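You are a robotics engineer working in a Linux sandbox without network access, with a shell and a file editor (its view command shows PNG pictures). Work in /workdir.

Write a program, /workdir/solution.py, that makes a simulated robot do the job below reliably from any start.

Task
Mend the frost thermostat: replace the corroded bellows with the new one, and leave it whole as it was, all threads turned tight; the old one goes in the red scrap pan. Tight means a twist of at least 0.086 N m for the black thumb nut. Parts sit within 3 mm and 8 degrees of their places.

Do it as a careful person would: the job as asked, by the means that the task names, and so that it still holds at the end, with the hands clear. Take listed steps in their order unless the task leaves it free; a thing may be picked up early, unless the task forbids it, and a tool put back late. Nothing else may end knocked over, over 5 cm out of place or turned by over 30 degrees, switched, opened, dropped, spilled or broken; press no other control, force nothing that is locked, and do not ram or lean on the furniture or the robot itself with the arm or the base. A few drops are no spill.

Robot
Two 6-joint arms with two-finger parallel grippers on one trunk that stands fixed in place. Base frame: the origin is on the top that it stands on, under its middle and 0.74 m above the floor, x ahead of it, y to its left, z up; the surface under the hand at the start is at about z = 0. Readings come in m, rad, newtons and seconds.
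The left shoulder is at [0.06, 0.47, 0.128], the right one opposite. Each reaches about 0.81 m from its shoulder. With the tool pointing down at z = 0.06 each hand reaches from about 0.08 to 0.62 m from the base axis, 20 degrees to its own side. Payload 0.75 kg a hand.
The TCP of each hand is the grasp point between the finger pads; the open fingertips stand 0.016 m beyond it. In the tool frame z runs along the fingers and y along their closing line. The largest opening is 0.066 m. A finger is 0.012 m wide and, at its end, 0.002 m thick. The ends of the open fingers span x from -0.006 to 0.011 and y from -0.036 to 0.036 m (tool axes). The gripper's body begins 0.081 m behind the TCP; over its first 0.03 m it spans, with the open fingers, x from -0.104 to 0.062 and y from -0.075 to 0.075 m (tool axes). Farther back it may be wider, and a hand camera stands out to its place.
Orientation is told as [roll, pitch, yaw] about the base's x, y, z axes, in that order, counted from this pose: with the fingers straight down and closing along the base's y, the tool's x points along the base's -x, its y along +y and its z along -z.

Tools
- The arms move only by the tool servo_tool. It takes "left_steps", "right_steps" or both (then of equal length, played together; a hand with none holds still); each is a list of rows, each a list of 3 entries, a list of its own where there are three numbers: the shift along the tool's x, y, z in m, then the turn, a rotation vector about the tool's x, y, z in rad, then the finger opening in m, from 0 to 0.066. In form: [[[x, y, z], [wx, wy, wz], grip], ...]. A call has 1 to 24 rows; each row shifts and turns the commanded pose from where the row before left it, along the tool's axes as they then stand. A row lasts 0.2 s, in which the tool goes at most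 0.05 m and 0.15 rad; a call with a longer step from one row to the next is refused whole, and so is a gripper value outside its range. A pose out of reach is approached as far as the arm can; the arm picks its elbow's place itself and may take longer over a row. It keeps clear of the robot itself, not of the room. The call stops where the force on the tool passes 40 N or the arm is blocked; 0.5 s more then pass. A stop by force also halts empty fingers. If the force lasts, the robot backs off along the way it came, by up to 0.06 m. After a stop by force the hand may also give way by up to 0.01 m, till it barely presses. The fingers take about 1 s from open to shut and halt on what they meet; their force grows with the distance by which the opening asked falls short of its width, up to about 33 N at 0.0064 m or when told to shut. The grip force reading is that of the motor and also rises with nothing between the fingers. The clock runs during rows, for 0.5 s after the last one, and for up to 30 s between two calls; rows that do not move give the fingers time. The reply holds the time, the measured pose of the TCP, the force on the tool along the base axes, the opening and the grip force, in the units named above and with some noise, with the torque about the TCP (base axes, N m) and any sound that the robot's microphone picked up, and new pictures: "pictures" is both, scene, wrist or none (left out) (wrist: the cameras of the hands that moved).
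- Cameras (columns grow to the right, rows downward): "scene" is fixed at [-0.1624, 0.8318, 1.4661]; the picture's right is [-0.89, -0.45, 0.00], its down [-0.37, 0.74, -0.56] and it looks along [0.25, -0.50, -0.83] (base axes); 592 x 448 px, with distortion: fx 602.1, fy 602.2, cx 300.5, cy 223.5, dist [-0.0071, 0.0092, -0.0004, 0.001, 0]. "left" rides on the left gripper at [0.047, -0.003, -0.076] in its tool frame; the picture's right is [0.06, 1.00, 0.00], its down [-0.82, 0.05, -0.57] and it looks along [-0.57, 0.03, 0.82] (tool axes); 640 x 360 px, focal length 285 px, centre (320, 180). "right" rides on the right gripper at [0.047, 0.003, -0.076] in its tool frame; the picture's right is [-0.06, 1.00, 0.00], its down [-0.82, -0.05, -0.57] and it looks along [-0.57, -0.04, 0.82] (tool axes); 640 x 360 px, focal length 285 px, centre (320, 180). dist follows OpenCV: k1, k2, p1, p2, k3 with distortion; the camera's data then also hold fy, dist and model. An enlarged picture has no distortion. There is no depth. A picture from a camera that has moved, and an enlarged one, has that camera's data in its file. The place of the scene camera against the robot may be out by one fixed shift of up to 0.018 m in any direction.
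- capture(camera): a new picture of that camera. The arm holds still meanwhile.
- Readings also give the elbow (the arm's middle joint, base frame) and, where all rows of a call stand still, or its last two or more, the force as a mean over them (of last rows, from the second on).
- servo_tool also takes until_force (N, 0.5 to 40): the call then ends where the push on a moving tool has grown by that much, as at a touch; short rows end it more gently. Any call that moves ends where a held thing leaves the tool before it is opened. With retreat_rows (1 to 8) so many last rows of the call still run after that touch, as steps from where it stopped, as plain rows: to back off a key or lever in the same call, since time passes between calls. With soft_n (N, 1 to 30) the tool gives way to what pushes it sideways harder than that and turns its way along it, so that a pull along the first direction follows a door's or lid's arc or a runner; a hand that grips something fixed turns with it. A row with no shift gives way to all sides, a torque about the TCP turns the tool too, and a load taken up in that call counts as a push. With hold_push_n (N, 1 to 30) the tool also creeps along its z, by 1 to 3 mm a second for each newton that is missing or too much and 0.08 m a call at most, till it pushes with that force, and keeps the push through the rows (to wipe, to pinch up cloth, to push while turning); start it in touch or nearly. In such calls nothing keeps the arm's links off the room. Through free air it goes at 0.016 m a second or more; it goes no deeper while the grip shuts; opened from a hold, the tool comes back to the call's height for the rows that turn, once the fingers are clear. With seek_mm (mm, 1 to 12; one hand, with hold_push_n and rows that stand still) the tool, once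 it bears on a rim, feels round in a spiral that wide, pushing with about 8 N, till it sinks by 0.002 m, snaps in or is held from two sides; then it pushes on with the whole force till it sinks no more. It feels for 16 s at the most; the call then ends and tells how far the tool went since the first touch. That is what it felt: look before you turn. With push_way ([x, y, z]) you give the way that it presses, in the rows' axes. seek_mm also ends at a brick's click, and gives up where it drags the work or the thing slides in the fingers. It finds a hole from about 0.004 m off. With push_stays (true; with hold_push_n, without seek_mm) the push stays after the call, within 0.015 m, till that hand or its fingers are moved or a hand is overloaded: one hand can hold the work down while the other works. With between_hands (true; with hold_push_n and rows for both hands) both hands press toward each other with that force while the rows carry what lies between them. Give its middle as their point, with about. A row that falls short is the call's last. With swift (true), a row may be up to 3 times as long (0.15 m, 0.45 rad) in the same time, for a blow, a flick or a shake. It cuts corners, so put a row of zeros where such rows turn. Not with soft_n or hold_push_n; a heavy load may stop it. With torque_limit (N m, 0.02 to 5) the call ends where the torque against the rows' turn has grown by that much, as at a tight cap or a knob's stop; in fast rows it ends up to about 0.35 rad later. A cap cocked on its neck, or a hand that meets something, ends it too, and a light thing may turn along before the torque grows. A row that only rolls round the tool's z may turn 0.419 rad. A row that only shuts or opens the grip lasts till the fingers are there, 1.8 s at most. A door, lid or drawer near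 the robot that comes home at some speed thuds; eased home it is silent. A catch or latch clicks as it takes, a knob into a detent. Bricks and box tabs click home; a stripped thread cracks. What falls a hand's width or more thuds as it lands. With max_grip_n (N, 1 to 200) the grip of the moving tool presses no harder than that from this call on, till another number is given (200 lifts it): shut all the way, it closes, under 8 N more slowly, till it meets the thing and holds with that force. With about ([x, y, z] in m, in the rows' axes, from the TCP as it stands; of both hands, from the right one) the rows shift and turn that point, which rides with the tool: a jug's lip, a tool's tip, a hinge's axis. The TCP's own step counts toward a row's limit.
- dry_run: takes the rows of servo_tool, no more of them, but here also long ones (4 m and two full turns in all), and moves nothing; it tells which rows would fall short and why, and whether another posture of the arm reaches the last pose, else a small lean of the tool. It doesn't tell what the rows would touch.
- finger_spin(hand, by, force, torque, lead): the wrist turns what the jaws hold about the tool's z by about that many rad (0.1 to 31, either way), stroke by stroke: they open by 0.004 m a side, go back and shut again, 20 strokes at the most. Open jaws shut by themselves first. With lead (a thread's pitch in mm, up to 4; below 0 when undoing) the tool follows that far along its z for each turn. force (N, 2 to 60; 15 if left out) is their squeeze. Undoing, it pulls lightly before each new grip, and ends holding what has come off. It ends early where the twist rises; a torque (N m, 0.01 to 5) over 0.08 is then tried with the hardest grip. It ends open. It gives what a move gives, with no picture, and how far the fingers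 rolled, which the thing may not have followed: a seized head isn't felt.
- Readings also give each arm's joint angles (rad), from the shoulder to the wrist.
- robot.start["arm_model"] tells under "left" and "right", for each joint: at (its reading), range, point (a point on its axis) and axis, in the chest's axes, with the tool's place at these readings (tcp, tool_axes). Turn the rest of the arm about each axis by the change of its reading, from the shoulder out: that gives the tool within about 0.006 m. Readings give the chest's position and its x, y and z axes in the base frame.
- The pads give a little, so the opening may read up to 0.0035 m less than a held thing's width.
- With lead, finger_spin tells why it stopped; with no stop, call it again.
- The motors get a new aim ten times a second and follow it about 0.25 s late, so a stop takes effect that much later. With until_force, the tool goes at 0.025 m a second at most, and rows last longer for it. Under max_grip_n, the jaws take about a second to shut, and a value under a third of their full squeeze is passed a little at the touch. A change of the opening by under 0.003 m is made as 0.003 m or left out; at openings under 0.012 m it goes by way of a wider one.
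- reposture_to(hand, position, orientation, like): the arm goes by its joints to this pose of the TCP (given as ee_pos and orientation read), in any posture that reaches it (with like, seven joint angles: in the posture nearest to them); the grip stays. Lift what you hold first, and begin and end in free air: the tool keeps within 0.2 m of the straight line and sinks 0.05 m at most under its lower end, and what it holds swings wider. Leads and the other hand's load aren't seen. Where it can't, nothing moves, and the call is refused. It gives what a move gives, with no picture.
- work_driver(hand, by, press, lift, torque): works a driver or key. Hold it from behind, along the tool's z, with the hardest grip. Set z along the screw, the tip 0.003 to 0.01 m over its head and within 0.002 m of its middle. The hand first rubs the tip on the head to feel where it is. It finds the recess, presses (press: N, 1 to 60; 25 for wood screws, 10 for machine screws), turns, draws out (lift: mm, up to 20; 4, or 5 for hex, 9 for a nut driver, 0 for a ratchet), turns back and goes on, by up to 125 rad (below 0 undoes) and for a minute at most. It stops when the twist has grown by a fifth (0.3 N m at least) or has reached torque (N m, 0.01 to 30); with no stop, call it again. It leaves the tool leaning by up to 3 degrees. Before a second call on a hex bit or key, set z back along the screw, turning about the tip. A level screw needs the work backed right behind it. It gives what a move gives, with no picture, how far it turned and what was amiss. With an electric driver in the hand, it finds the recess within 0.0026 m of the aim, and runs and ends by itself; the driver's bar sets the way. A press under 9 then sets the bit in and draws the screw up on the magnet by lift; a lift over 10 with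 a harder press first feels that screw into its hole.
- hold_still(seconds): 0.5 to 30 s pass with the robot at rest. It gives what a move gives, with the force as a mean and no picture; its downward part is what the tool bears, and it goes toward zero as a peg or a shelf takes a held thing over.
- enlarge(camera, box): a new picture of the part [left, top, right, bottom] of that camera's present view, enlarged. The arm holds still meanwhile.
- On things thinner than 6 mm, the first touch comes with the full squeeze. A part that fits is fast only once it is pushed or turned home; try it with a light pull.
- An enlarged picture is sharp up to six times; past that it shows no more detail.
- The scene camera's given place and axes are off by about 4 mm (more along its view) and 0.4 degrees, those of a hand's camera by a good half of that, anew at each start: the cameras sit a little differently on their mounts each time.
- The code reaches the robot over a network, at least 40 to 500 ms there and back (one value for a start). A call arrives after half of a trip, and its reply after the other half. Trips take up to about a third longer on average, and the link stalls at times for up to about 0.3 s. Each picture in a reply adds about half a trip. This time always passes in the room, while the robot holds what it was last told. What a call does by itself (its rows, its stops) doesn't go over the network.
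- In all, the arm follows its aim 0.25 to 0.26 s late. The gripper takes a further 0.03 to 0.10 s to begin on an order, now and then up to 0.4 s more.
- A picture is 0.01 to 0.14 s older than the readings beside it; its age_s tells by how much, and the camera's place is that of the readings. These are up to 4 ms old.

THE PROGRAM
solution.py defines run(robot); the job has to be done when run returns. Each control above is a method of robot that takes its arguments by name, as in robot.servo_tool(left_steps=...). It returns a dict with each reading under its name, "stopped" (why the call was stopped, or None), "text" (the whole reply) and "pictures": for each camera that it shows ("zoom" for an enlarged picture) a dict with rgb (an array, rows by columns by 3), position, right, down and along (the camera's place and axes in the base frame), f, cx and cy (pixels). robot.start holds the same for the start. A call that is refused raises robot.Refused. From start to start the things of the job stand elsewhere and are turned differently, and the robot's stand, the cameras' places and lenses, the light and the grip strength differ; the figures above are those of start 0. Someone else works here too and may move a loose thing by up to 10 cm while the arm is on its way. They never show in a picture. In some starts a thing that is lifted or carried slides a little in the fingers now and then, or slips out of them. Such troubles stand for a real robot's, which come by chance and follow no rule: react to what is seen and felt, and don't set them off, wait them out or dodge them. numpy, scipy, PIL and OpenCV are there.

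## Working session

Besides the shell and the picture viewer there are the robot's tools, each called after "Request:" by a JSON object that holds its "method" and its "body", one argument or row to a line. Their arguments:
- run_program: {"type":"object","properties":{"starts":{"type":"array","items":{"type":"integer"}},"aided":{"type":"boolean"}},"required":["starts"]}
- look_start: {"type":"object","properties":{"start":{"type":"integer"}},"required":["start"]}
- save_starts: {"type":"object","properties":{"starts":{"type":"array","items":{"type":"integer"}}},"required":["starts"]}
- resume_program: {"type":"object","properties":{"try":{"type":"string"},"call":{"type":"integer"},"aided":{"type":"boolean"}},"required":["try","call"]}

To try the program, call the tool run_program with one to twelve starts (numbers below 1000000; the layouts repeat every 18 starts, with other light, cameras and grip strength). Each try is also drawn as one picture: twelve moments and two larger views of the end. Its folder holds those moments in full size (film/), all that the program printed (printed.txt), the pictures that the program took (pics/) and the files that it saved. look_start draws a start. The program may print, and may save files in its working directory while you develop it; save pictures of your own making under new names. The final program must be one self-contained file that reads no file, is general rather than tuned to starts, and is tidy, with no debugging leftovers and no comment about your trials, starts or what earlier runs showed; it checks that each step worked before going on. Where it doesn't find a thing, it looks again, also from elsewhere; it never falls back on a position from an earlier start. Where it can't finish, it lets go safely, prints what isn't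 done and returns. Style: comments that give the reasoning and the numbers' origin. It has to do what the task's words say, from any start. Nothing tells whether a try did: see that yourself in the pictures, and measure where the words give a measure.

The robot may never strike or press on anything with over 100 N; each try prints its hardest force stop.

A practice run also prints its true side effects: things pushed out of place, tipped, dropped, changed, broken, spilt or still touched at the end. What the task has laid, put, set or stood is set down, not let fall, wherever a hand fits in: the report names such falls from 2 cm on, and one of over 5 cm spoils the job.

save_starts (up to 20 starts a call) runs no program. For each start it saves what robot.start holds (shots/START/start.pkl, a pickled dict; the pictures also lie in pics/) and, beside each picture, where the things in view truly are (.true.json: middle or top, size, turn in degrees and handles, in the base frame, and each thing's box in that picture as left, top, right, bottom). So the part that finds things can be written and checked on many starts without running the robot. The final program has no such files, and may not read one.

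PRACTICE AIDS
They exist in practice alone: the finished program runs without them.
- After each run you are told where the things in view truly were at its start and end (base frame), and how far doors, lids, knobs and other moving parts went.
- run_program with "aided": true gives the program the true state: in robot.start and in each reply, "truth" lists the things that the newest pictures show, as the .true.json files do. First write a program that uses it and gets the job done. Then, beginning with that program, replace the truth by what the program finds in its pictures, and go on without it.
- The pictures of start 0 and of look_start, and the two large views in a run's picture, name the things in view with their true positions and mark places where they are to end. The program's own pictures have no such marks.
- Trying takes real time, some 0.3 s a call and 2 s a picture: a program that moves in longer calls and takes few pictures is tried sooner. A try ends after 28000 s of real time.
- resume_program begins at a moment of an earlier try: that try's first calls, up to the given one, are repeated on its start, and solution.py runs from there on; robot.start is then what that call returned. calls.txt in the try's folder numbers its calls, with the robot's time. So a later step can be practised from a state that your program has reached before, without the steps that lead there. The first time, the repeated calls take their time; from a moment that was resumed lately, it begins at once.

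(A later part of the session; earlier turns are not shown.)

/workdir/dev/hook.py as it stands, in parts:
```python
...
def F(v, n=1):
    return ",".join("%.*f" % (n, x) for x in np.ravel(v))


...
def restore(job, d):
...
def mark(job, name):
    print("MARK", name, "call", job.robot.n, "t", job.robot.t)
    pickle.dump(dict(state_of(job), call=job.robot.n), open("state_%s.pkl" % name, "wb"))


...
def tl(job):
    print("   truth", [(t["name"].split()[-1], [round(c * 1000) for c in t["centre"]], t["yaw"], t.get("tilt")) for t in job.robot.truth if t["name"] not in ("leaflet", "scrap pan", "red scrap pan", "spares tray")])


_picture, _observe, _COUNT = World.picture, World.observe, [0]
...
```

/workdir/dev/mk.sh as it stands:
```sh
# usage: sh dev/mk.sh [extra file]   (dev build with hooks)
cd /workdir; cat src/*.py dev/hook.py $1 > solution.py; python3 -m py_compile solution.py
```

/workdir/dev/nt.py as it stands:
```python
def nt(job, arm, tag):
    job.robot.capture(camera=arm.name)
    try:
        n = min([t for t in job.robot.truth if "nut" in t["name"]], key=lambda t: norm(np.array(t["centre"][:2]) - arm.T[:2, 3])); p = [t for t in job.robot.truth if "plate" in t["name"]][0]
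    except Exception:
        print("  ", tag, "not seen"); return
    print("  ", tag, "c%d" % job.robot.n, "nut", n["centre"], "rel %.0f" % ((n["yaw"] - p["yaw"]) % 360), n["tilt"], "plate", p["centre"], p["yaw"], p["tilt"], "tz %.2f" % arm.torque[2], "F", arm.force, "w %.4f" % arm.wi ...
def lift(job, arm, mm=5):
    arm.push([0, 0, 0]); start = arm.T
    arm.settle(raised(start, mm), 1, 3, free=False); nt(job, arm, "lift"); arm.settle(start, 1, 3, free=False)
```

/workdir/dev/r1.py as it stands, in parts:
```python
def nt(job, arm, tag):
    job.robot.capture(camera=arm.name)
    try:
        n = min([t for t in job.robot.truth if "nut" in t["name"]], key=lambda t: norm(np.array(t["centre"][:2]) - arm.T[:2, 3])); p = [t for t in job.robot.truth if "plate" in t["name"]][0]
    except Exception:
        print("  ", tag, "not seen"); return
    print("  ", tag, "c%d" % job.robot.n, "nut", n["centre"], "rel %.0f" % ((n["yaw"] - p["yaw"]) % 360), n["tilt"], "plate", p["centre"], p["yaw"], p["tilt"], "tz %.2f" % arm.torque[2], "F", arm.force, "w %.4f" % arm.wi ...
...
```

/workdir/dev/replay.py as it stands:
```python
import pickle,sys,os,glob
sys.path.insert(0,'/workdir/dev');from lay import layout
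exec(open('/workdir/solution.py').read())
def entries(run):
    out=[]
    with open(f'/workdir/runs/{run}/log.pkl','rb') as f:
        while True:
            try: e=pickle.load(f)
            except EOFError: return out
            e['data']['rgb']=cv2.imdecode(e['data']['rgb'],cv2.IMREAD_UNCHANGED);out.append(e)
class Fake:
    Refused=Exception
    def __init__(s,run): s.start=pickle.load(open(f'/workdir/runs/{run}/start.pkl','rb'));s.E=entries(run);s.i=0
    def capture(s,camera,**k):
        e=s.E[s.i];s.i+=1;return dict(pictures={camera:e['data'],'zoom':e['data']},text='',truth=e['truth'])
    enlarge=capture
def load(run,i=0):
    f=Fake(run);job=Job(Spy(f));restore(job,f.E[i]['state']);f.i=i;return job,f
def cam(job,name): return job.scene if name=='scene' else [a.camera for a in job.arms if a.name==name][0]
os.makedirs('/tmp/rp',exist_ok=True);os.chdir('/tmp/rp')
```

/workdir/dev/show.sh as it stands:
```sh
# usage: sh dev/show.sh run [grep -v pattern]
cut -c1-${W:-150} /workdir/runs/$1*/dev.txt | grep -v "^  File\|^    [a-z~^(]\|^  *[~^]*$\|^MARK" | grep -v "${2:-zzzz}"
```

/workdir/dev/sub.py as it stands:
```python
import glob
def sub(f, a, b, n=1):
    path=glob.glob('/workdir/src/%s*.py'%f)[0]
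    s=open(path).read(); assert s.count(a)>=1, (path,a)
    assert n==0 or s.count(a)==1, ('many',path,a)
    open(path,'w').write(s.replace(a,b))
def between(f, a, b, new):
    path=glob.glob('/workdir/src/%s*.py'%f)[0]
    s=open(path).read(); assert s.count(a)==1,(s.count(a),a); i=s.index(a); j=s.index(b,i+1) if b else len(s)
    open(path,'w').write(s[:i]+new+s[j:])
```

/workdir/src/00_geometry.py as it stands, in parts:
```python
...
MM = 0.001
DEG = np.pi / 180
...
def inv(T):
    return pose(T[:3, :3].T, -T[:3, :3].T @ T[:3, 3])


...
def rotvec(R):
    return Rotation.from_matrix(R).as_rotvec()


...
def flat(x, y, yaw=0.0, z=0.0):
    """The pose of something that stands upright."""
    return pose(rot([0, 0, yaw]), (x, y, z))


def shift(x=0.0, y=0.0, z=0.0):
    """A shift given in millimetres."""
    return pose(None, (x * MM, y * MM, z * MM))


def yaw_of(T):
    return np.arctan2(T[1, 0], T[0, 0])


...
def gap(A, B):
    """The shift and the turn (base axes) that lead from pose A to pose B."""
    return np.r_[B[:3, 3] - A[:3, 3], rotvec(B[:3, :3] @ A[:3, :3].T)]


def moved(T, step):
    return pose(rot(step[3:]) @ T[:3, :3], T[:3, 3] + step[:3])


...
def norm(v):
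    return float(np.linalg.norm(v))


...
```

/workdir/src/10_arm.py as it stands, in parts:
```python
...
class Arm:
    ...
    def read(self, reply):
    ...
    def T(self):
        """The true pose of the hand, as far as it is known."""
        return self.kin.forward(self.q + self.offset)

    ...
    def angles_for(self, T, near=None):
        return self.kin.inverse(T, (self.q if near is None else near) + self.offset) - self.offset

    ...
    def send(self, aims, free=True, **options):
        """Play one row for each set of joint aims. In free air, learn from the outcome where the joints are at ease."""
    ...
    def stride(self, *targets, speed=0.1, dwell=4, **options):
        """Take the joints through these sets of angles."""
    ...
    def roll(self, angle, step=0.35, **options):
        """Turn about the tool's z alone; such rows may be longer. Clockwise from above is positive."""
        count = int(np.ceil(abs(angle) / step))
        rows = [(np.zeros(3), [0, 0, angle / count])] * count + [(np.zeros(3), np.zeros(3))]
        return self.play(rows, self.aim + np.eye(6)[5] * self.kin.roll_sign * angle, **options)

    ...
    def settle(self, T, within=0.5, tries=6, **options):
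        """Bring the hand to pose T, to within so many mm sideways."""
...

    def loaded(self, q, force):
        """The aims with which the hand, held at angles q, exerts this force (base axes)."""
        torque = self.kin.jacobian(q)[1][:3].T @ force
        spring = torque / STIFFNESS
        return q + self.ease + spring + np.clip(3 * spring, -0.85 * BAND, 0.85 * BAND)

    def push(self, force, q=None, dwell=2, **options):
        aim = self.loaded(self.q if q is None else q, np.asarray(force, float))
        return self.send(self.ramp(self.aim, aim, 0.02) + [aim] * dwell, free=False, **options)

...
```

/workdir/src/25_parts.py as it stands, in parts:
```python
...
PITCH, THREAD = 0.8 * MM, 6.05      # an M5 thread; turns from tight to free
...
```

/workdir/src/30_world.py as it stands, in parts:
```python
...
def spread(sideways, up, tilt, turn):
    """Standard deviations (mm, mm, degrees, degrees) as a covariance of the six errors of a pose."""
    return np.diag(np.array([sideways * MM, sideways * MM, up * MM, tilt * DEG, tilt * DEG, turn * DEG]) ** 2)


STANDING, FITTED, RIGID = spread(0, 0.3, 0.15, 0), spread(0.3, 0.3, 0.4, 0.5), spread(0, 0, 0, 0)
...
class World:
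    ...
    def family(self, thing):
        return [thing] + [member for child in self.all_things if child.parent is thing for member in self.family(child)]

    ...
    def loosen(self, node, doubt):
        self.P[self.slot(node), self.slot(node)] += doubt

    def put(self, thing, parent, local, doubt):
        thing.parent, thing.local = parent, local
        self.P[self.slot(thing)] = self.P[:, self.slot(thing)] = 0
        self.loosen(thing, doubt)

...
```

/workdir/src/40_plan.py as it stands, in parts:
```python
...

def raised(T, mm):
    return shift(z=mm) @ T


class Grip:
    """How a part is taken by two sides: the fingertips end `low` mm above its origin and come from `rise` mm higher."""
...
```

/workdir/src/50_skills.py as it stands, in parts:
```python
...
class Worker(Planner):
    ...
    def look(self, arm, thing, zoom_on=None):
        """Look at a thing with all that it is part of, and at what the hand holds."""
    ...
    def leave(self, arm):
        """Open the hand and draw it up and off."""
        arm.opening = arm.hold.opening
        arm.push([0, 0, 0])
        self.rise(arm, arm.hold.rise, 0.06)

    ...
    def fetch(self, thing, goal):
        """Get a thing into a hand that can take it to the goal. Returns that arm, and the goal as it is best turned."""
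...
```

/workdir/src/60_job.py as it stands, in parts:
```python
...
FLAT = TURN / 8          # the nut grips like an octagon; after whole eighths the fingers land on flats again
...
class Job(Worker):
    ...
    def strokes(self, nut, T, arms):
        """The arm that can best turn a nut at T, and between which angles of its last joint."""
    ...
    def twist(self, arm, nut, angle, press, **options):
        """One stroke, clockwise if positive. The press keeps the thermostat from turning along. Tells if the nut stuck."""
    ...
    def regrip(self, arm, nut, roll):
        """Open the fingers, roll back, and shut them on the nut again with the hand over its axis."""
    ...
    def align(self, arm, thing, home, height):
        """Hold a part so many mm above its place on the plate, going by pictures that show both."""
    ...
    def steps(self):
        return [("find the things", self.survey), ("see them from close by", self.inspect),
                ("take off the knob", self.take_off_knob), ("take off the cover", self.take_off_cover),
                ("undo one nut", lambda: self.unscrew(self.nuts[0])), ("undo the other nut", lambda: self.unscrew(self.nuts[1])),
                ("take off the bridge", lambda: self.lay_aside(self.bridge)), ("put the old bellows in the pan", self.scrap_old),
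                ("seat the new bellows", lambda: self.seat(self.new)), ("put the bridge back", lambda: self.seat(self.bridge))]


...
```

View /tmp/m.png

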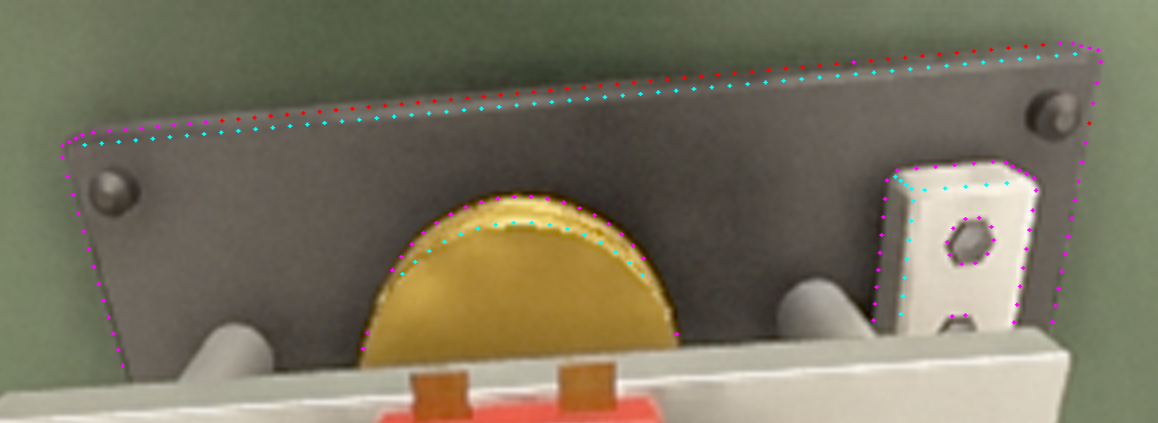

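```bash
cd /workdir && cat > dev/shares.py <<'E'
# shares of the plate's fit in logged pictures: at the logged pose, and displaced (should fail)
import sys;sys.path.insert(0,'/workdir/dev');import glob
exec(open('/workdir/dev/replay.py').read())
print=lambda *a,**k:None
good,bad=[],[]
for r in sys.argv[1:]:
    run=os.path.basename(glob.glob('/workdir/runs/%s*'%r)[0]);job,f=load(run,0)
    for i,e in enumerate(f.E):
        restore(job,e['state']);f.i=i;c=cam(job,e['camera'])
        if job.plate.local is None: continue
        p=_picture(job,c);job.loosen(job.plate,spread(1,0,0,1));p.last=None
        s=_observe(job,p,job.family(job.plate),need=2,unseen=.8)[-1]
        if p.last is None or len(p.last[1])<60: continue
        good.append(s);T=job.plate.local
        for D in (shift(18,0),shift(0,14),flat(0,0,.3),shift(-30,0)):
            job.plate.local=T@D;bad.append(_observe(job,p,job.family(job.plate),need=2,unseen=.8)[-1])
builtins.print('good',F(np.sort(good)[:14],2),'median %.2f'%np.median(good),len(good));builtins.print('bad',F(np.sort(bad)[::-1][:14],2),'median %.2f'%np.median(bad))
E
export OMP_NUM_THREADS=1; python3 dev/shares.py 042 044 037
python3 - <<'E'
import sys; sys.path.insert(0,'/workdir/dev')
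from sub import *
between('20',"        change, size = tones","\n    def slopes",'''        change, size = tones[:, 4:] - tones[:, :-4], np.linalg.norm(contrast, axis=1)[:, None]
        # Shade and gloss can turn a step in brightness round; the step in hue remains.
        signed = np.maximum(*(np.einsum("nsc,nc->ns", change, way / np.maximum(np.linalg.norm(way, axis=1), 0.3)[:, None])
                              for way in (contrast, contrast * [0, 1, 1])))
        return steps[2:-2], np.maximum(np.where(size > 0.2, signed, 0.4 * np.linalg.norm(change, axis=2)), 0)
''')
E
sh dev/mk.sh dev/r1.py;  python3 dev/shares.py 042 044 037
```

```text
good 0.51,0.58,0.66,0.69,0.75,0.75,0.77,0.80,0.80,0.81,0.83,0.84,0.84,0.85 median 0.90 54
bad 0.99,0.99,0.99,0.99,0.98,0.98,0.98,0.86,0.84,0.80,0.80,0.80,0.80,0.74 median 0.23
good 0.80,0.80,0.84,0.84,0.84,0.87,0.87,0.88,0.88,0.88,0.89,0.89,0.89,0.89 median 0.95 54
bad 0.99,0.99,0.99,0.99,0.98,0.98,0.98,0.97,0.84,0.83,0.80,0.80,0.80,0.80 median 0.23
```

```bash
cd /workdir && sed -i 's/RESUME, FIRST, LAST = .*/RESUME, FIRST, LAST = ("044_start13", "9"), 0, 0/' dev/r1.py; sh dev/mk.sh dev/r1.py
```

```text
(no output)
```

Request:
{"method": "resume_program", "body": {
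  "try": "044_start13",
  "call": 340,
  "aided": true
}}

```text
start 13: the program ran to its end; ended at 731 s after 12 calls; force stops 0; side effects: none; picture: runs/045_start13/film.png
truly, at the start (base frame, m): thermostat wall plate middle [0.26, -0.099, 0.025], turned -76.0 degrees; new bellows middle [0.159, 0.18, 0.015], turned -76.0 degrees; vented cover middle [0.26, -0.099, 0.034], turned -76.0 degrees; temperature knob middle [0.262, -0.107, 0.067], turned -76.0 degrees; red scrap pan top [0.24, -0.32, 0.004], turned -90.0 degrees; scrap pan middle [0.24, -0.32, 0.015], turned -90.0 degrees; leaflet middle [0.477, -0.041, 0.133], turned -85.0 degrees
truly, at the end (base frame, m): thermostat wall plate middle [0.249, -0.105, 0.025], turned -73.0 degrees; new bellows middle [0.251, -0.113, 0.022], turned 3.0 degrees; switch bridge middle [0.195, -0.157, 0.023], turned -33.0 degrees; black thumb nut middle [0.304, -0.04, 0.005], turned -66.0 degrees; black thumb nut middle [0.308, -0.191, 0.005], turned -75.0 degrees; vented cover middle [0.253, 0.038, 0.024], turned -166.0 degrees; temperature knob middle [0.171, -0.105, 0.01], turned -78.0 degrees; corroded bellows middle [0.243, -0.318, 0.015], turned -90.0 degrees; red scrap pan top [0.24, -0.32, 0.004], turned -90.0 degrees; scrap pan middle [0.24, -0.32, 0.015], turned -90.0 degrees; leaflet middle [0.477, -0.041, 0.133], turned -85.0 degrees; spares tray middle [0.159, 0.18, 0.012], turned -76.0 degrees
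EXC <run_path>.Lost: the bridge is not where it was
```

```bash
cd /workdir && W=450 sh dev/show.sh 045 "view"; grep MARK runs/045*/dev.txt
```

```text
  p1 c344 r thermo 0.70 n=67 d=0.3,0.6,-0.3 0.1 e 4,1,-0 0
  p1 c344 r bridge 0.92 n=220 d=0.3,-0.1,0.2 0.1 e 4,0,0 0
   hover 0.1,1.6,3.3 1.0,-0.5,0.3 -0.3,-1.0,-0.6,0.6,0.1,-0.2
  p2 c351 r bridge 0.84 n=185 d=0.0,-0.4,-0.3 0.4 e 4,1,-0 0
  p2 c351 r thermo 0.66 n=54 d=-0.1,0.1,0.1 0.0 e 4,1,-0 0
   [352] servo_tool stopped in row 13 (right hand): the held thing left the tool; the commanded pose is now the measured one | stopped in row 13 (right hand): the held thing left the tool; the commanded pose is now the measured one
Traceback (most recent call last):
<run_path>.Lost: the bridge is not where it was

END calls 352 pictures 2 real 23
MARK 0 call 341 t 706.7
```

View /workdir/runs/045_start13/film.png

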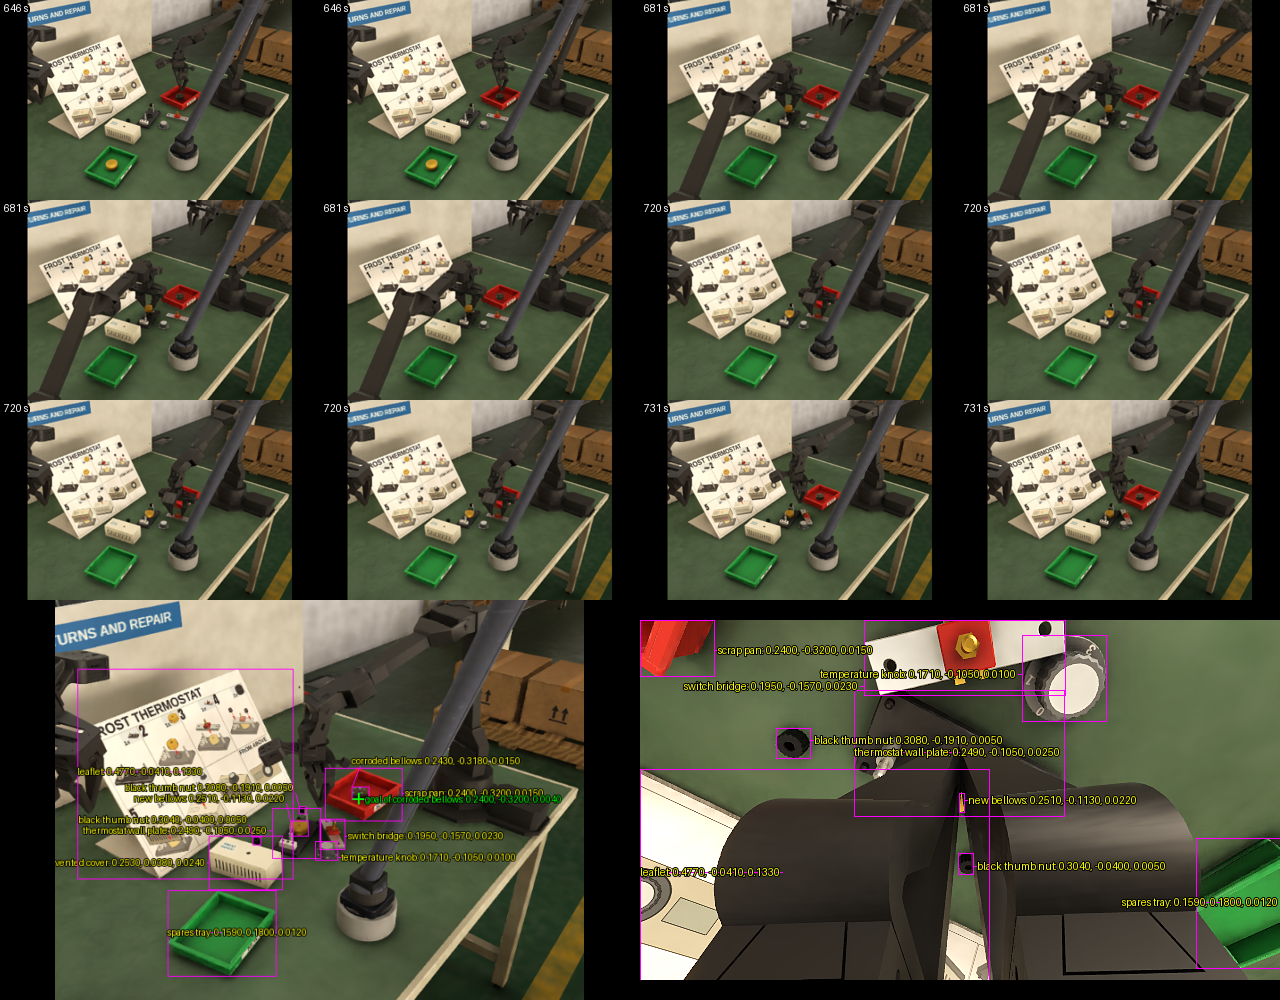

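```bash
cd /workdir && grep -l "left the tool" runs/*/dev.txt runs/*/printed.txt runs/*/calls.txt 2>/dev/null; tail -4 runs/045*/calls.txt; ls runs/045*/film
```

```text
runs/045_start13/dev.txt
349 724.6 s servo_tool
350 726.5 s servo_tool
351 726.7 s capture
352 731.2 s servo_tool
00_646s.png
01_646s.png
02_681s.png
03_681s.png
04_681s.png
05_681s.png
06_720s.png
07_720s.png
08_720s.png
09_720s.png
10_731s.png
11_731s.png
```

Request:
{"method": "resume_program", "body": {
  "try": "044_start13",
  "call": 340,
  "aided": true
}}

```text
start 13: the program ran to its end; ended at 776 s after 33 calls; force stops 0; side effects: fr bridge is still touched; picture: runs/046_start13/film.png
truly, at the start (base frame, m): thermostat wall plate middle [0.26, -0.099, 0.025], turned -76.0 degrees; new bellows middle [0.159, 0.18, 0.015], turned -76.0 degrees; vented cover middle [0.26, -0.099, 0.034], turned -76.0 degrees; temperature knob middle [0.262, -0.107, 0.067], turned -76.0 degrees; red scrap pan top [0.24, -0.32, 0.004], turned -90.0 degrees; scrap pan middle [0.24, -0.32, 0.015], turned -90.0 degrees; leaflet middle [0.477, -0.041, 0.133], turned -85.0 degrees
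truly, at the end (base frame, m): thermostat wall plate middle [0.247, -0.106, 0.025], turned -74.0 degrees; new bellows middle [0.25, -0.113, 0.022], turned 2.0 degrees; switch bridge middle [0.249, -0.113, 0.051], turned -74.0 degrees; black thumb nut middle [0.304, -0.04, 0.005], turned -66.0 degrees; black thumb nut middle [0.308, -0.191, 0.005], turned -75.0 degrees; vented cover middle [0.253, 0.038, 0.024], turned -166.0 degrees; temperature knob middle [0.17, -0.107, 0.01], turned -77.0 degrees; corroded bellows middle [0.243, -0.318, 0.015], turned -90.0 degrees; red scrap pan top [0.24, -0.32, 0.004], turned -90.0 degrees; scrap pan middle [0.24, -0.32, 0.015], turned -90.0 degrees; leaflet middle [0.477, -0.041, 0.133], turned -85.0 degrees; spares tray middle [0.159, 0.18, 0.012], turned -76.0 degrees
```

```bash
cd /workdir && W=450 sh dev/show.sh 046 "view"; grep MARK runs/046*/dev.txt
```

```text
  p1 c344 r thermo 0.70 n=67 d=0.3,0.4,-0.4 0.1 e 4,1,-0 0
  p1 c344 r bridge 0.95 n=223 d=0.1,-0.2,0.3 0.0 e 4,0,0 0
   hover 0.0,1.3,3.6 0.57,-0.43,0.61 -0.26,-0.84,-0.89,0.52,0.62,-0.27
  p2 c351 r bridge 0.84 n=180 d=0.1,0.1,-0.1 0.4 e 4,0,-0 0
  p2 c351 r thermo 0.69 n=53 d=0.0,0.1,0.0 0.1 e 4,1,-0 0
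  p3 c353 r bridge 0.79 n=186 d=0.0,-0.1,-0.2 0.4 e 3,2,1 1
  p3 c353 r thermo 0.95 n=254 d=-0.4,-1.2,0.8 0.1 e 3,1,-0 0
  p4 c355 r bridge 0.82 n=188 d=0.0,-0.1,-0.0 0.4 e 4,1,-1 1
  p4 c355 r thermo 0.97 n=245 d=0.1,0.4,0.2 0.0 e 4,1,-0 0
   align 1.1,-1.1,0.1 0.02,-0.59,-0.21
  p5 c362 r bridge 0.79 n=190 d=0.0,-0.0,-0.0 0.3 e 4,1,-1 0
  p5 c362 r thermo 0.98 n=251 d=0.0,-0.0,0.0 0.0 e 4,1,-0 0
   align -0.00,-0.45,-0.25 0.40,-0.39,-0.04
  p6 c369 r bridge 0.81 n=191 d=0.0,-0.0,-0.0 0.2 e 4,1,-1 0
  p6 c369 r thermo 0.95 n=253 d=-0.2,-0.1,-0.0 0.1 e 3,1,-0 0
   aligned c369 0.6,0.2,21.4 -0.63,-0.56,-0.01 F -0.5,-2.2,-0.7
   down c370 0.2,-0.2,10.2 0.12,-0.11,-0.15 F 1.2,2.1,4.5
  p7 c371 r bridge 0.80 n=191 d=0.0,-0.0,0.0 0.1 e 4,1,-1 1
  p7 c371 r thermo 0.94 n=268 d=0.1,-0.3,-0.1 0.2 e 3,1,-0 0
   seen c371 0.1,0.1,10.3 0.14,-0.16,0.00 F 1.2,2.1,4.5
   truth [('plate', [249, -105, 25], -73.0, 0), ('bellows', [251, -113, 22], 3.0, 0), ('bridge', [250, -113, 62], -74.0, 1), ('nut', [304, -40, 5], -66.0, 0), ('nut', [308, -191, 5], -75.0, 0), ('cover', [253, 38, 24], -166.0, 0), ('knob', [170, -107, 10], -77.0, 0), ('bellows', [243, -318, 15], -90.0, 0)]
   [372] servo_tool None | the right tool went since the first touch: [-0.0014, -0.0006, -0.0015]
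   sought c372 -0.2,-0.8,-2.3 0.33,-0.03,-0.70 F -5.5,-13.7,11.7
  p8 c373 r bridge 0.80 n=191 d=0.1,0.1,0.4 0.3 e 5,1,-2 0
  p8 c373 r thermo 0.97 n=284 d=0.2,-1.4,-0.4 0.7 e 5,2,-0 0
   seen c373 -0.3,0.7,-1.6 0.14,-0.03,0.00 F -5.5,-13.7,11.7
   truth [('plate', [247, -106, 25], -74.0, 0), ('bellows', [250, -113, 22], 2.0, 0), ('bridge', [249, -113, 51], -74.0, 0), ('nut', [304, -40, 5], -66.0, 0), ('nut', [308, -191, 5], -75.0, 0), ('cover', [253, 38, 24], -166.0, 0), ('knob', [170, -107, 10], -77.0, 0), ('bellows', [243, -318, 15], -90.0, 0)]
END calls 373 pictures 8 real 77
MARK 0 call 341 t 706.7
MARK b call 369 t 754.5
```

```bash
cd /workdir && cat >> dev/nt.py <<'E'
def rel(job, thing, home, tag):
    D = inv(job.plate.T @ home) @ thing.T
    arm = thing.parent
    print("  ", tag, "c%d" % job.robot.n, D[:3, 3] / MM, rotvec(D[:3, :3]) / DEG, "F", arm.force)
    return D
def scan(job, arm, thing, home, entry, offs, deep=6):
    for x, y, w in offs:
        goal = lambda: job.plate.T @ home @ shift(x, y) @ flat(0, 0, w * DEG)
        arm.settle(raised(goal() @ inv(thing.local), entry + 4), 0.6, 4)
        job.look(arm, job.plate)
        arm.settle(raised(goal() @ inv(thing.local), entry + 3), 0.35, 4)
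        A = inv(job.plate.T @ home) @ thing.T
        arm.stride(arm.angles_for(raised(goal() @ inv(thing.local), entry - deep)), speed=0.025, free=False)
        B = inv(job.plate.T @ home) @ thing.T
        print("SCAN", (x, y, w), "from", A[:2, 3] / MM, "%.1f" % (yaw_of(A) / DEG), "to", B[:3, 3] / MM, "%.1f" % (yaw_of(B) / DEG), "F", arm.force)
        arm.stride(arm.angles_for(raised(thing.T @ inv(thing.local), entry + 4 - B[2, 3] / MM)), speed=0.025, free=False)
E
cat dev/nt.py - > dev/r1.py <<'E'
RESUME, FIRST, LAST = ("046_start13", "b"), 0, 0
def extra(job):
    thing = job.bridge; arm = thing.parent; home = job.notes["home"]
    scan(job, arm, thing, home, 16, [(0,0,0),(.8,0,0),(-.8,0,0),(0,.8,0),(0,-.8,0),(1.5,0,0),(-1.5,0,0),(0,1.5,0),(0,-1.5,0),(0,0,1.2),(0,0,-1.2),(2.3,0,0),(-2.3,0,0),(0,2.3,0),(0,-2.3,0),(0,0,2.5),(0,0,-2.5),(0,0,0)])
E
sh dev/mk.sh dev/r1.py
```

```text
(no output)
```

Request:
{"method": "resume_program", "body": {
  "try": "046_start13",
  "call": 369,
  "aided": true
}}

```text
start 13: the program ran to its end; ended at 979 s after 138 calls; force stops 0; side effects: fr bridge is still touched; picture: runs/047_start13/film.png
truly, at the start (base frame, m): thermostat wall plate middle [0.26, -0.099, 0.025], turned -76.0 degrees; new bellows middle [0.159, 0.18, 0.015], turned -76.0 degrees; vented cover middle [0.26, -0.099, 0.034], turned -76.0 degrees; temperature knob middle [0.262, -0.107, 0.067], turned -76.0 degrees; red scrap pan top [0.24, -0.32, 0.004], turned -90.0 degrees; scrap pan middle [0.24, -0.32, 0.015], turned -90.0 degrees; leaflet middle [0.477, -0.041, 0.133], turned -85.0 degrees
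truly, at the end (base frame, m): thermostat wall plate middle [0.248, -0.11, 0.025], turned -74.0 degrees; new bellows middle [0.25, -0.118, 0.022], turned 2.0 degrees; switch bridge middle [0.25, -0.117, 0.071], turned -74.0 degrees; black thumb nut middle [0.304, -0.04, 0.005], turned -66.0 degrees; black thumb nut middle [0.308, -0.191, 0.005], turned -75.0 degrees; vented cover middle [0.253, 0.038, 0.024], turned -166.0 degrees; temperature knob middle [0.17, -0.107, 0.01], turned -77.0 degrees; corroded bellows middle [0.243, -0.318, 0.015], turned -90.0 degrees; red scrap pan top [0.24, -0.32, 0.004], turned -90.0 degrees; scrap pan middle [0.24, -0.32, 0.015], turned -90.0 degrees; leaflet middle [0.477, -0.041, 0.133], turned -85.0 degrees; spares tray middle [0.159, 0.18, 0.012], turned -76.0 degrees
```

```bash
cd /workdir && W=250 sh dev/show.sh 047 "view\|^  p"; grep MARK runs/047*/dev.txt
```

```text
SCAN (0, 0, 0) from 0.78,-0.59 0.3 to -1.3,2.2,14.9 -0.2 F 0.4,2.3,15.8
SCAN (0.8, 0, 0) from 0.84,-0.28 -0.1 to 0.8,0.1,9.3 -0.2 F 1.5,3.0,4.2
SCAN (-0.8, 0, 0) from -0.80,0.04 0.1 to 0.0,1.3,9.4 -0.0 F -1.0,-4.1,1.3
SCAN (0, 0.8, 0) from 0.28,0.96 -0.0 to -0.5,3.2,15.2 0.0 F 3.0,4.7,16.5
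SCAN (0, -0.8, 0) from -0.1,-1.1 0.1 to -0.2,0.1,11.3 -0.0 F 1.8,2.3,5.7
SCAN (1.5, 0, 0) from 1.3,0.2 0.2 to 0.7,0.4,10.4 -0.1 F 1.3,1.7,5.5
SCAN (-1.5, 0, 0) from -1.5,-0.4 -0.0 to -3.1,1.8,15.4 -0.1 F 2.3,3.6,18.2
SCAN (0, 1.5, 0) from 0.40,0.85 -0.1 to 0.5,1.5,9.2 -0.2 F 0.8,2.6,4.3
SCAN (0, -1.5, 0) from 0.0,-2.4 -0.2 to -0.3,-0.3,11.6 0.0 F 1.9,1.5,4.1
SCAN (0, 0, 1.2) from 0.27,-0.03 1.4 to 0.2,0.9,10.5 1.3 F 1.5,2.9,5.7
SCAN (0, 0, -1.2) from 0.34,-0.20 -1.3 to -1.2,0.8,10.9 -1.1 F 0.1,2.5,4.1
SCAN (2.3, 0, 0) from 2.2,-0.3 -0.2 to 1.6,-0.1,11.0 0.2 F 0.9,2.0,5.6
SCAN (-2.3, 0, 0) from -2.4,-0.0 0.3 to -4.2,3.0,15.5 -0.2 F 0.5,3.0,17.2
SCAN (0, 2.3, 0) from 0.1,2.1 -0.1 to -1.7,5.3,14.8 -0.1 F 4.1,5.4,16.0
SCAN (0, -2.3, 0) from -0.0,-2.7 -0.1 to -2.5,0.6,15.0 0.3 F 1.9,4.0,17.3
SCAN (0, 0, 2.5) from -0.2,1.0 2.5 to -1.2,2.4,14.3 2.7 F 2.2,3.7,13.0
SCAN (0, 0, -2.5) from 0.34,-0.46 -2.6 to -2.2,1.6,14.6 -2.4 F 0.4,0.0,14.9
SCAN (0, 0, 0) from 0.13,-0.44 -0.1 to 0.0,1.3,10.5 -0.1 F 0.7,2.7,4.4
END calls 507 pictures 18 real 265
MARK 0 call 370 t 756.0
```

```bash
cd /workdir
python3 - <<'E'
import sys; sys.path.insert(0,'/workdir/dev')
from sub import *
sub('10',"    def loaded(self",'''    def come_down(self, T, within):
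        """Arrive at pose T from above, so that the joints have taken up their slack and will go on straight."""
        aim = T
        for _ in range(5):
            self.stride(self.angles_for(raised(aim, 8)), self.angles_for(aim), speed=0.03, dwell=0, free=False)
            error = gap(self.T, T)
            print("      come_down", error[:3] / MM, error[3:] / DEG)  # DEV
            if norm(error[:2]) < within * MM and abs(error[2]) < 2 * MM and norm(error[3:]) < 0.8 * DEG:
                return
            aim = moved(aim, 0.8 * error)

    def go_on(self, mm):
        """Go on downwards by so many mm."""
        start = self.T
        aims = [self.aim + self.angles_for(raised(start, -part)) - self.q for part in np.linspace(0, mm, 2 + int(mm / 4))[1:]]
        return self.send(aims + aims[-1:], free=False)

    def loaded(self''')
sub('40','''def raised(T, mm):
    return shift(z=mm) @ T


''','')
sub('00',"def yaw_of(T)",'''def raised(T, mm):
    return shift(z=mm) @ T


def yaw_of(T)''')
E
cat >> dev/nt.py <<'E'
def scan2(job, arm, thing, home, entry, offs, deep=5):
    for x, y, w in offs:
        goal = lambda: job.plate.T @ home @ shift(x, y) @ flat(0, 0, w * DEG)
        arm.come_down(raised(goal() @ inv(thing.local), entry + 3), 0.4)
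        A = inv(job.plate.T @ home) @ thing.T
        arm.go_on(A[2, 3] / MM - entry + deep)
        B = inv(job.plate.T @ home) @ thing.T
        print("SCAN", (x, y, w), "from", A[:3, 3] / MM, "%.1f" % (yaw_of(A) / DEG), "to", B[:3, 3] / MM, "%.1f" % (yaw_of(B) / DEG), "F", arm.force)
        arm.stride(arm.angles_for(raised(thing.T @ inv(thing.local), entry + 7 - B[2, 3] / MM)), speed=0.025, free=False)
        job.look(arm, job.plate)
E
cat dev/nt.py - > dev/r1.py <<'E'
RESUME, FIRST, LAST = ("046_start13", "b"), 0, 0
def extra(job):
    thing = job.bridge; arm = thing.parent; home = job.notes["home"]
    scan2(job, arm, thing, home, 16, [(0,0,0)] * 4)
    for _ in range(4):
        arm.come_down(raised(job.plate.T @ home @ inv(thing.local), 19), 0.4); arm.go_on(9)
        if rel(job, thing, home, "in?")[2, 3] < 13 * MM: break
    arm.go_on(14); rel(job, thing, home, "home")
    job.put(thing, job.plate, home, FITTED); job.leave(arm); job.look(arm, thing); tl(job)
    mark(job, "10")
    nut = job.nuts[0]
    arm, goal = job.fetch(nut, job.plate.T @ job.homes[nut])
    home = job.notes["home"] = inv(job.plate.T) @ goal
    job.align(arm, nut, home, 14)
    mark(job, "n")
    scan2(job, arm, nut, home, 8, [(1.5,0,0),(-1.5,0,0),(0,1.5,0),(0,-1.5,0),(.8,0,0),(-.8,0,0),(0,.8,0),(0,-.8,0),(0,0,0),(0,0,0)], 2.5)
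    tl(job)
E
sh dev/mk.sh dev/r1.py
```

```text
(no output)
```

Request:
{"method": "resume_program", "body": {
  "try": "046_start13",
  "call": 369,
  "aided": true
}}

```text
start 13: the program ran to its end; ended at 951 s after 120 calls; force stops 0; side effects: fr nut0 is still touched; picture: runs/048_start13/film.png
truly, at the start (base frame, m): thermostat wall plate middle [0.26, -0.099, 0.025], turned -76.0 degrees; new bellows middle [0.159, 0.18, 0.015], turned -76.0 degrees; vented cover middle [0.26, -0.099, 0.034], turned -76.0 degrees; temperature knob middle [0.262, -0.107, 0.067], turned -76.0 degrees; red scrap pan top [0.24, -0.32, 0.004], turned -90.0 degrees; scrap pan middle [0.24, -0.32, 0.015], turned -90.0 degrees; leaflet middle [0.477, -0.041, 0.133], turned -85.0 degrees
truly, at the end (base frame, m): thermostat wall plate middle [0.251, -0.117, 0.057], turned -73.0 degrees; new bellows middle [0.254, -0.125, 0.054], turned 4.0 degrees; switch bridge middle [0.253, -0.126, 0.083], turned -72.0 degrees; black thumb nut middle [0.242, -0.09, 0.085], turned -6.0 degrees; black thumb nut middle [0.308, -0.191, 0.005], turned -75.0 degrees; vented cover middle [0.253, 0.038, 0.024], turned -166.0 degrees; temperature knob middle [0.17, -0.107, 0.01], turned -77.0 degrees; corroded bellows middle [0.243, -0.318, 0.015], turned -90.0 degrees; red scrap pan top [0.24, -0.32, 0.004], turned -90.0 degrees; leaflet middle [0.477, -0.041, 0.133], turned -85.0 degrees; scrap pan middle [0.24, -0.32, 0.015], turned -90.0 degrees; spares tray middle [0.159, 0.18, 0.012], turned -76.0 degrees
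```

```bash
cd /workdir && W=250 sh dev/show.sh 048 "view"; grep MARK runs/048*/dev.txt
```

```text
      come_down 0.4,0.4,1.4 0.46,-0.30,0.09
      come_down -0.7,-0.9,-1.0 -0.30,0.27,-0.18
      come_down 0.38,0.49,0.18 -0.09,-0.03,0.11
      come_down 0.09,0.20,-0.00 -0.00,0.04,-0.28
SCAN (0, 0, 0) from 0.3,-0.1,19.0 0.3 to 0.2,0.5,11.1 0.2 F 2.6,2.4,5.3
  p1 c377 r bridge FAIL 0.43 n=194 d=-0.0,-0.0,0.0 0.0 e 3,1,2 1
  p1 c377 r bridge 0.79 n=197 d=-0.1,-0.9,-2.1 3.4 e 3,1,-0 0
  p1 c377 r thermo 0.97 n=252 d=0.6,-1.2,-0.3 0.1 e 4,1,-0 0
      come_down -0.2,0.1,2.8 -0.03,0.01,0.11
      come_down 0.4,-0.8,-2.1 -0.22,0.08,-0.22
      come_down 0.31,-0.32,0.25 0.23,-0.04,0.15
      come_down 0.59,0.69,-0.89 -0.15,0.03,-0.02
      come_down -0.4,0.1,1.1 -0.18,0.08,-0.13
SCAN (0, 0, 0) from 0.2,0.5,17.9 0.1 to 0.4,-0.1,10.9 0.1 F 0.4,1.5,4.7
  p2 c385 r bridge 0.81 n=200 d=0.0,0.1,-0.1 0.1 e 4,1,-0 0
  p2 c385 r thermo 0.98 n=264 d=1.3,-1.0,-0.3 0.2 e 5,2,-0 0
      come_down -0.5,0.6,1.1 0.12,0.09,0.18
      come_down 1.0,-0.7,-0.2 -0.16,0.04,-0.19
      come_down -0.39,0.71,0.61 0.14,0.09,-0.04
      come_down 0.5,-0.9,-1.1 -0.07,0.01,-0.21
      come_down 0.27,0.18,0.24 -0.27,-0.07,0.23
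SCAN (0, 0, 0) from 0.0,-0.3,18.8 -0.2 to 0.6,-0.2,9.9 -0.3 F 1.4,2.2,6.3
  p3 c393 r bridge 0.83 n=195 d=0.0,-0.0,0.0 0.0 e 4,2,0 1
  p3 c393 r thermo 0.96 n=260 d=1.1,-1.5,-0.3 0.3 e 5,3,-0 1
      come_down -0.3,0.6,1.3 -0.15,0.07,0.00
      come_down -0.15,-0.06,0.10 0.10,0.08,-0.07
SCAN (0, 0, 0) from 0.1,0.2,18.9 0.1 to -0.3,0.5,10.5 0.2 F 1.8,2.6,5.4
  p4 c398 r bridge 0.83 n=199 d=0.0,0.0,-0.0 0.0 e 5,3,0 0
  p4 c398 r thermo 0.96 n=261 d=0.4,0.3,0.2 0.1 e 5,2,-0 1
      come_down -0.64,0.32,0.97 0.20,0.07,-0.03
      come_down 0.41,-0.78,0.88 -0.40,0.01,-0.29
      come_down -0.24,-0.07,-0.02 0.17,0.03,0.24
   in? c402 -0.1,0.7,9.9 -0.03,-0.13,-0.17 F 0.0,2.6,5.0
   home c403 -0.6,1.1,0.0 0.03,0.03,-0.13 F 0.9,1.3,15.0
  p5 c406 r thermo 0.94 n=475 d=-0.6,0.5,0.2 0.1 e 5,3,0 1
   truth [('plate', [247, -109, 25], -74.0, 0), ('bellows', [249, -117, 22], 2.0, 0), ('bridge', [250, -116, 51], -74.0, 0), ('nut', [304, -40, 5], -66.0, 0), ('nut', [308, -191, 5], -75.0, 0), ('cover', [253, 38, 24], -166.0, 0), ('knob', [170, -107
  p6 c408 r nut 0.95 n=36 d=2.4,-3.1,0.3 0.2 e 5,2,-0 174
   hover -0.3,2.0,0.4 0.20,0.06,0.03 0.1,-2.0,0.2,0.5,-0.0,0.2
  p7 c416 r nut 0.88 n=25 d=-0.0,0.0,-0.4 0.1 e 4,2,-1 174
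  p7 c416 r thermo 0.72 n=20 d=0.9,0.1,-0.3 0.1 e 4,2,-0 1
  p8 c418 r nut 0.88 n=25 d=0.1,-0.2,-0.3 0.2 e 4,2,-0 174
  p8 c418 r thermo 0.91 n=210 d=0.1,0.8,0.1 0.2 e 4,2,-0 1
  p9 c420 r nut 0.87 n=23 d=0.0,-0.1,-0.2 0.1 e 3,2,-1 173
  p9 c420 r thermo 0.95 n=214 d=0.1,-0.1,-0.1 0.0 e 4,2,-0 1
   align -1.0,-0.5,-0.3 -0.03,0.24,0.27
      come_down -0.9,-1.2,-2.0 -0.22,0.28,0.18
      come_down -0.01,0.58,0.01 -0.02,-0.00,0.22
      come_down 0.10,0.20,-0.52 -0.15,-0.08,-0.06
SCAN (1.5, 0, 0) from 1.5,0.2,11.5 0.1 to 1.2,0.0,5.2 0.0 F 1.5,3.2,4.4
  p10 c429 r nut 0.87 n=23 d=0.0,-0.1,-0.2 0.1 e 3,3,-1 174
  p10 c429 r thermo FAIL 0.42 n=219 d=0.0,-0.0,0.0 0.0 e 5,4,-6 1
  p10 c429 r thermo 0.97 n=212 d=0.8,-1.6,3.5 0.3 e 4,3,-6 1
      come_down -0.83,-0.18,0.25 0.01,0.09,-0.03
      come_down 0.08,-0.40,-0.36 -0.02,-0.11,0.28
      come_down 0.41,0.03,0.26 0.14,0.10,0.12
      come_down -0.7,0.6,-1.4 0.06,-0.03,0.01
      come_down 0.6,-0.1,1.3 -0.12,0.08,-0.29
SCAN (-1.5, 0, 0) from -1.0,0.1,9.7 0.3 to -1.2,-0.4,5.3 0.3 F 0.0,0.6,3.1
  p11 c437 r nut 0.87 n=23 d=0.0,-0.1,-0.2 0.1 e 3,3,-6 173
  p11 c437 r thermo FAIL 0.54 n=214 d=0.0,-0.0,-0.0 0.0 e 3,4,-11 -0
  p11 c437 r thermo 0.97 n=213 d=1.2,1.1,3.2 0.5 e 3,2,-11 -0
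      come_down -0.0,0.8,2.6 0.27,0.03,0.00
      come_down -0.91,0.11,0.44 -0.18,-0.04,0.01
      come_down 0.1,-0.3,-1.9 0.11,0.07,-0.03
SCAN (0, 1.5, 0) from 0.1,1.3,12.9 0.0 to -0.1,0.1,6.1 0.1 F 2.3,2.0,3.3
  p12 c443 r nut 0.87 n=23 d=0.0,-0.1,-0.1 0.1 e 3,3,-8 173
  p12 c443 r thermo 0.95 n=213 d=1.1,-0.2,3.0 0.3 e 3,1,-14 -0
      come_down -0.60,-0.44,-0.20 0.03,0.15,0.21
      come_down -0.22,0.77,0.88 0.09,-0.12,0.10
      come_down -0.58,-0.23,0.10 0.06,0.11,-0.18
      come_down -0.08,-0.03,-0.31 0.00,0.03,-0.13
SCAN (0, -1.5, 0) from -0.1,-1.5,11.3 0.1 to -0.2,-1.9,5.9 0.2 F 1.2,1.5,3.2
  p13 c450 r nut 0.87 n=23 d=0.0,-0.1,-0.1 0.1 e 2,2,-11 173
  p13 c450 r thermo 0.96 n=211 d=-0.7,1.0,2.9 0.4 e 2,0,-17 0
      come_down -0.4,-0.0,3.0 0.29,0.07,-0.02
      come_down -0.4,0.0,-2.3 -0.14,0.06,0.07
      come_down 0.2,-1.1,-0.6 -0.12,0.03,0.07
      come_down 0.05,0.31,0.50 -0.02,0.08,-0.00
SCAN (0.8, 0, 0) from 0.7,0.3,10.5 0.0 to 0.7,-0.2,5.7 0.0 F 0.3,2.2,2.3
  p14 c457 r nut 0.87 n=23 d=0.0,-0.1,-0.1 0.2 e 2,1,-15 173
  p14 c457 r thermo 0.97 n=211 d=-0.1,0.2,2.5 0.3 e 2,-0,-18 0
      come_down -0.4,-0.1,2.0 0.24,0.11,0.04
      come_down 0.1,0.3,2.1 0.22,0.03,0.06
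      come_down 0.1,-0.3,-2.1 -0.24,-0.07,0.08
      come_down -0.7,0.4,-1.2 -0.08,0.16,-0.13
      come_down 0.71,-0.69,-0.03 -0.05,0.12,-0.03
SCAN (-0.8, 0, 0) from -0.0,-0.5,11.0 0.0 to -0.2,-0.3,5.4 0.1 F 2.4,1.4,3.8
  p15 c465 r nut 0.87 n=23 d=0.0,-0.1,-0.1 0.2 e 2,1,-17 173
  p15 c465 r thermo 0.97 n=213 d=0.5,0.7,2.5 0.3 e 1,-0,-20 0
      come_down -0.5,0.2,1.4 0.33,0.09,-0.04
      come_down -0.33,-0.55,0.71 -0.05,0.13,-0.01
      come_down -0.14,-0.30,-0.59 -0.04,0.12,-0.02
SCAN (0, 0.8, 0) from -0.2,0.5,11.6 0.0 to 0.0,0.9,6.0 0.1 F 1.3,2.5,4.3
  p16 c471 r nut 0.87 n=23 d=0.0,-0.1,-0.1 0.1 e 1,-0,-20 173
  p16 c471 r thermo 0.97 n=214 d=1.6,0.2,2.3 0.3 e 0,-1,-22 0
      come_down -1.4,-1.0,0.7 0.09,0.33,-0.11
      come_down -0.00,-0.10,0.11 -0.06,0.07,0.01
SCAN (0, -0.8, 0) from -0.0,-0.9,10.9 -0.0 to 0.3,-0.4,5.9 -0.0 F 0.3,2.5,3.2
  p17 c476 r nut 0.87 n=23 d=0.0,-0.0,-0.1 0.2 e 0,0,-22 173
  p17 c476 r thermo 0.97 n=209 d=0.4,0.5,2.2 0.3 e -1,-1,-24 0
      come_down -1.7,-0.7,1.1 0.30,0.36,0.02
      come_down -0.27,0.36,-0.27 -0.08,0.02,0.06
      come_down -0.03,-0.08,0.28 0.04,0.11,-0.16
SCAN (0, 0, 0) from -0.1,-0.0,10.7 0.2 to -0.0,0.4,5.4 0.1 F 0.3,3.5,3.0
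  p18 c482 r nut 0.87 n=23 d=0.0,-0.0,-0.1 0.1 e -0,-1,-24 173
  p18 c482 r thermo 0.95 n=214 d=1.1,0.6,2.5 0.3 e -1,-2,-28 -1
      come_down -0.7,0.3,2.7 0.13,0.37,-0.18
      come_down -0.3,-0.2,-2.4 0.16,0.15,0.32
      come_down -0.88,-0.43,-0.70 0.11,-0.10,-0.18
      come_down -0.3,0.3,1.1 -0.07,0.01,0.09
SCAN (0, 0, 0) from -0.4,0.2,9.9 -0.1 to -0.4,0.7,5.8 -0.2 F -0.7,-1.1,1.9
  p19 c489 r nut 0.87 n=23 d=0.0,-0.0,-0.0 0.2 e -1,-0,-27 173
  p19 c489 r thermo FAIL 0.53 n=217 d=-0.0,0.0,-0.0 0.0 e -2,-1,-30 0
  p19 c489 r thermo 0.94 n=214 d=1.4,0.7,2.7 0.4 e -1,-3,-30 0
   truth [('plate', [251, -117, 57], -73.0, 3), ('bellows', [254, -125, 54], 4.0, 3), ('bridge', [253, -126, 83], -72.0, 3), ('nut', [242, -90, 85], -6.0, 3), ('nut', [308, -191, 5], -75.0, 0), ('cover', [253, 38, 24], -166.0, 0), ('knob', [170, -107
END calls 489 pictures 19 real 296
MARK 0 call 370 t 756.0
MARK 10 call 406 t 814.9
MARK n call 423 t 844.8
```

```bash
cd /workdir
cat dev/nt.py - > dev/r1.py <<'E'
RESUME, FIRST, LAST = ("048_start13", "n"), 0, 0
def extra(job):
    nut = job.nuts[0]; arm = nut.parent; home = job.notes["home"]
    for _ in range(4):
        arm.come_down(raised(job.plate.T @ home @ inv(nut.local), 11), 0.6); arm.go_on(9)
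        job.look(arm, job.plate)
        if rel(job, nut, home, "in?")[2, 3] < 6.5 * MM: break
    nt(job, arm, "on")
    job.turns_up[nut] = THREAD; job.put(nut, job.plate, raised(job.homes[nut], 4.8), FITTED)
    _, low, high = job.strokes(nut, nut.T, [arm])
    print(low, high, arm.kin.roll_sign * arm.q[5])
    while job.turns_up[nut] > 0.45:
        stroke = min((high + .01 - arm.kin.roll_sign * arm.aim[5]) // FLAT, round((job.turns_up[nut] - 0.3) * 8)) * FLAT
        if stroke > 0: job.twist(arm, nut, stroke, 6, torque_limit=0.12); nt(job, arm, "stroke")
        job.regrip(arm, nut, low)
    mark(job, "t")
    arm.push([0, 0, -18])
    for k in range(22):
        arm.roll(12 * DEG, 0.11); nt(job, arm, "%d" % (12 * k + 12))
        if arm.heard: break
E
sh dev/mk.sh dev/r1.py
```

```text
(no output)
```

Request:
{"method": "resume_program", "body": {
  "try": "048_start13",
  "call": 423,
  "aided": true
}}

```text
start 13: the program ran to its end; ended at 1029 s after 128 calls; force stops 0; side effects: fr bridge is still touched; fr nut0 is still touched; picture: runs/049_start13/film.png
truly, at the start (base frame, m): thermostat wall plate middle [0.26, -0.099, 0.025], turned -76.0 degrees; new bellows middle [0.159, 0.18, 0.015], turned -76.0 degrees; vented cover middle [0.26, -0.099, 0.034], turned -76.0 degrees; temperature knob middle [0.262, -0.107, 0.067], turned -76.0 degrees; red scrap pan top [0.24, -0.32, 0.004], turned -90.0 degrees; scrap pan middle [0.24, -0.32, 0.015], turned -90.0 degrees; leaflet middle [0.477, -0.041, 0.133], turned -85.0 degrees
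truly, at the end (base frame, m): thermostat wall plate middle [0.241, -0.114, 0.024], turned -82.0 degrees; new bellows middle [0.242, -0.122, 0.021], turned -6.0 degrees; switch bridge middle [0.242, -0.122, 0.05], turned -82.0 degrees; black thumb nut middle [0.237, -0.084, 0.046], turned -148.0 degrees; black thumb nut middle [0.308, -0.191, 0.005], turned -75.0 degrees; vented cover middle [0.253, 0.038, 0.024], turned -166.0 degrees; temperature knob middle [0.17, -0.107, 0.01], turned -77.0 degrees; corroded bellows middle [0.243, -0.318, 0.015], turned -90.0 degrees; red scrap pan top [0.24, -0.32, 0.004], turned -90.0 degrees; leaflet middle [0.477, -0.041, 0.133], turned -85.0 degrees; scrap pan middle [0.24, -0.32, 0.015], turned -90.0 degrees; spares tray middle [0.159, 0.18, 0.012], turned -76.0 degrees
```

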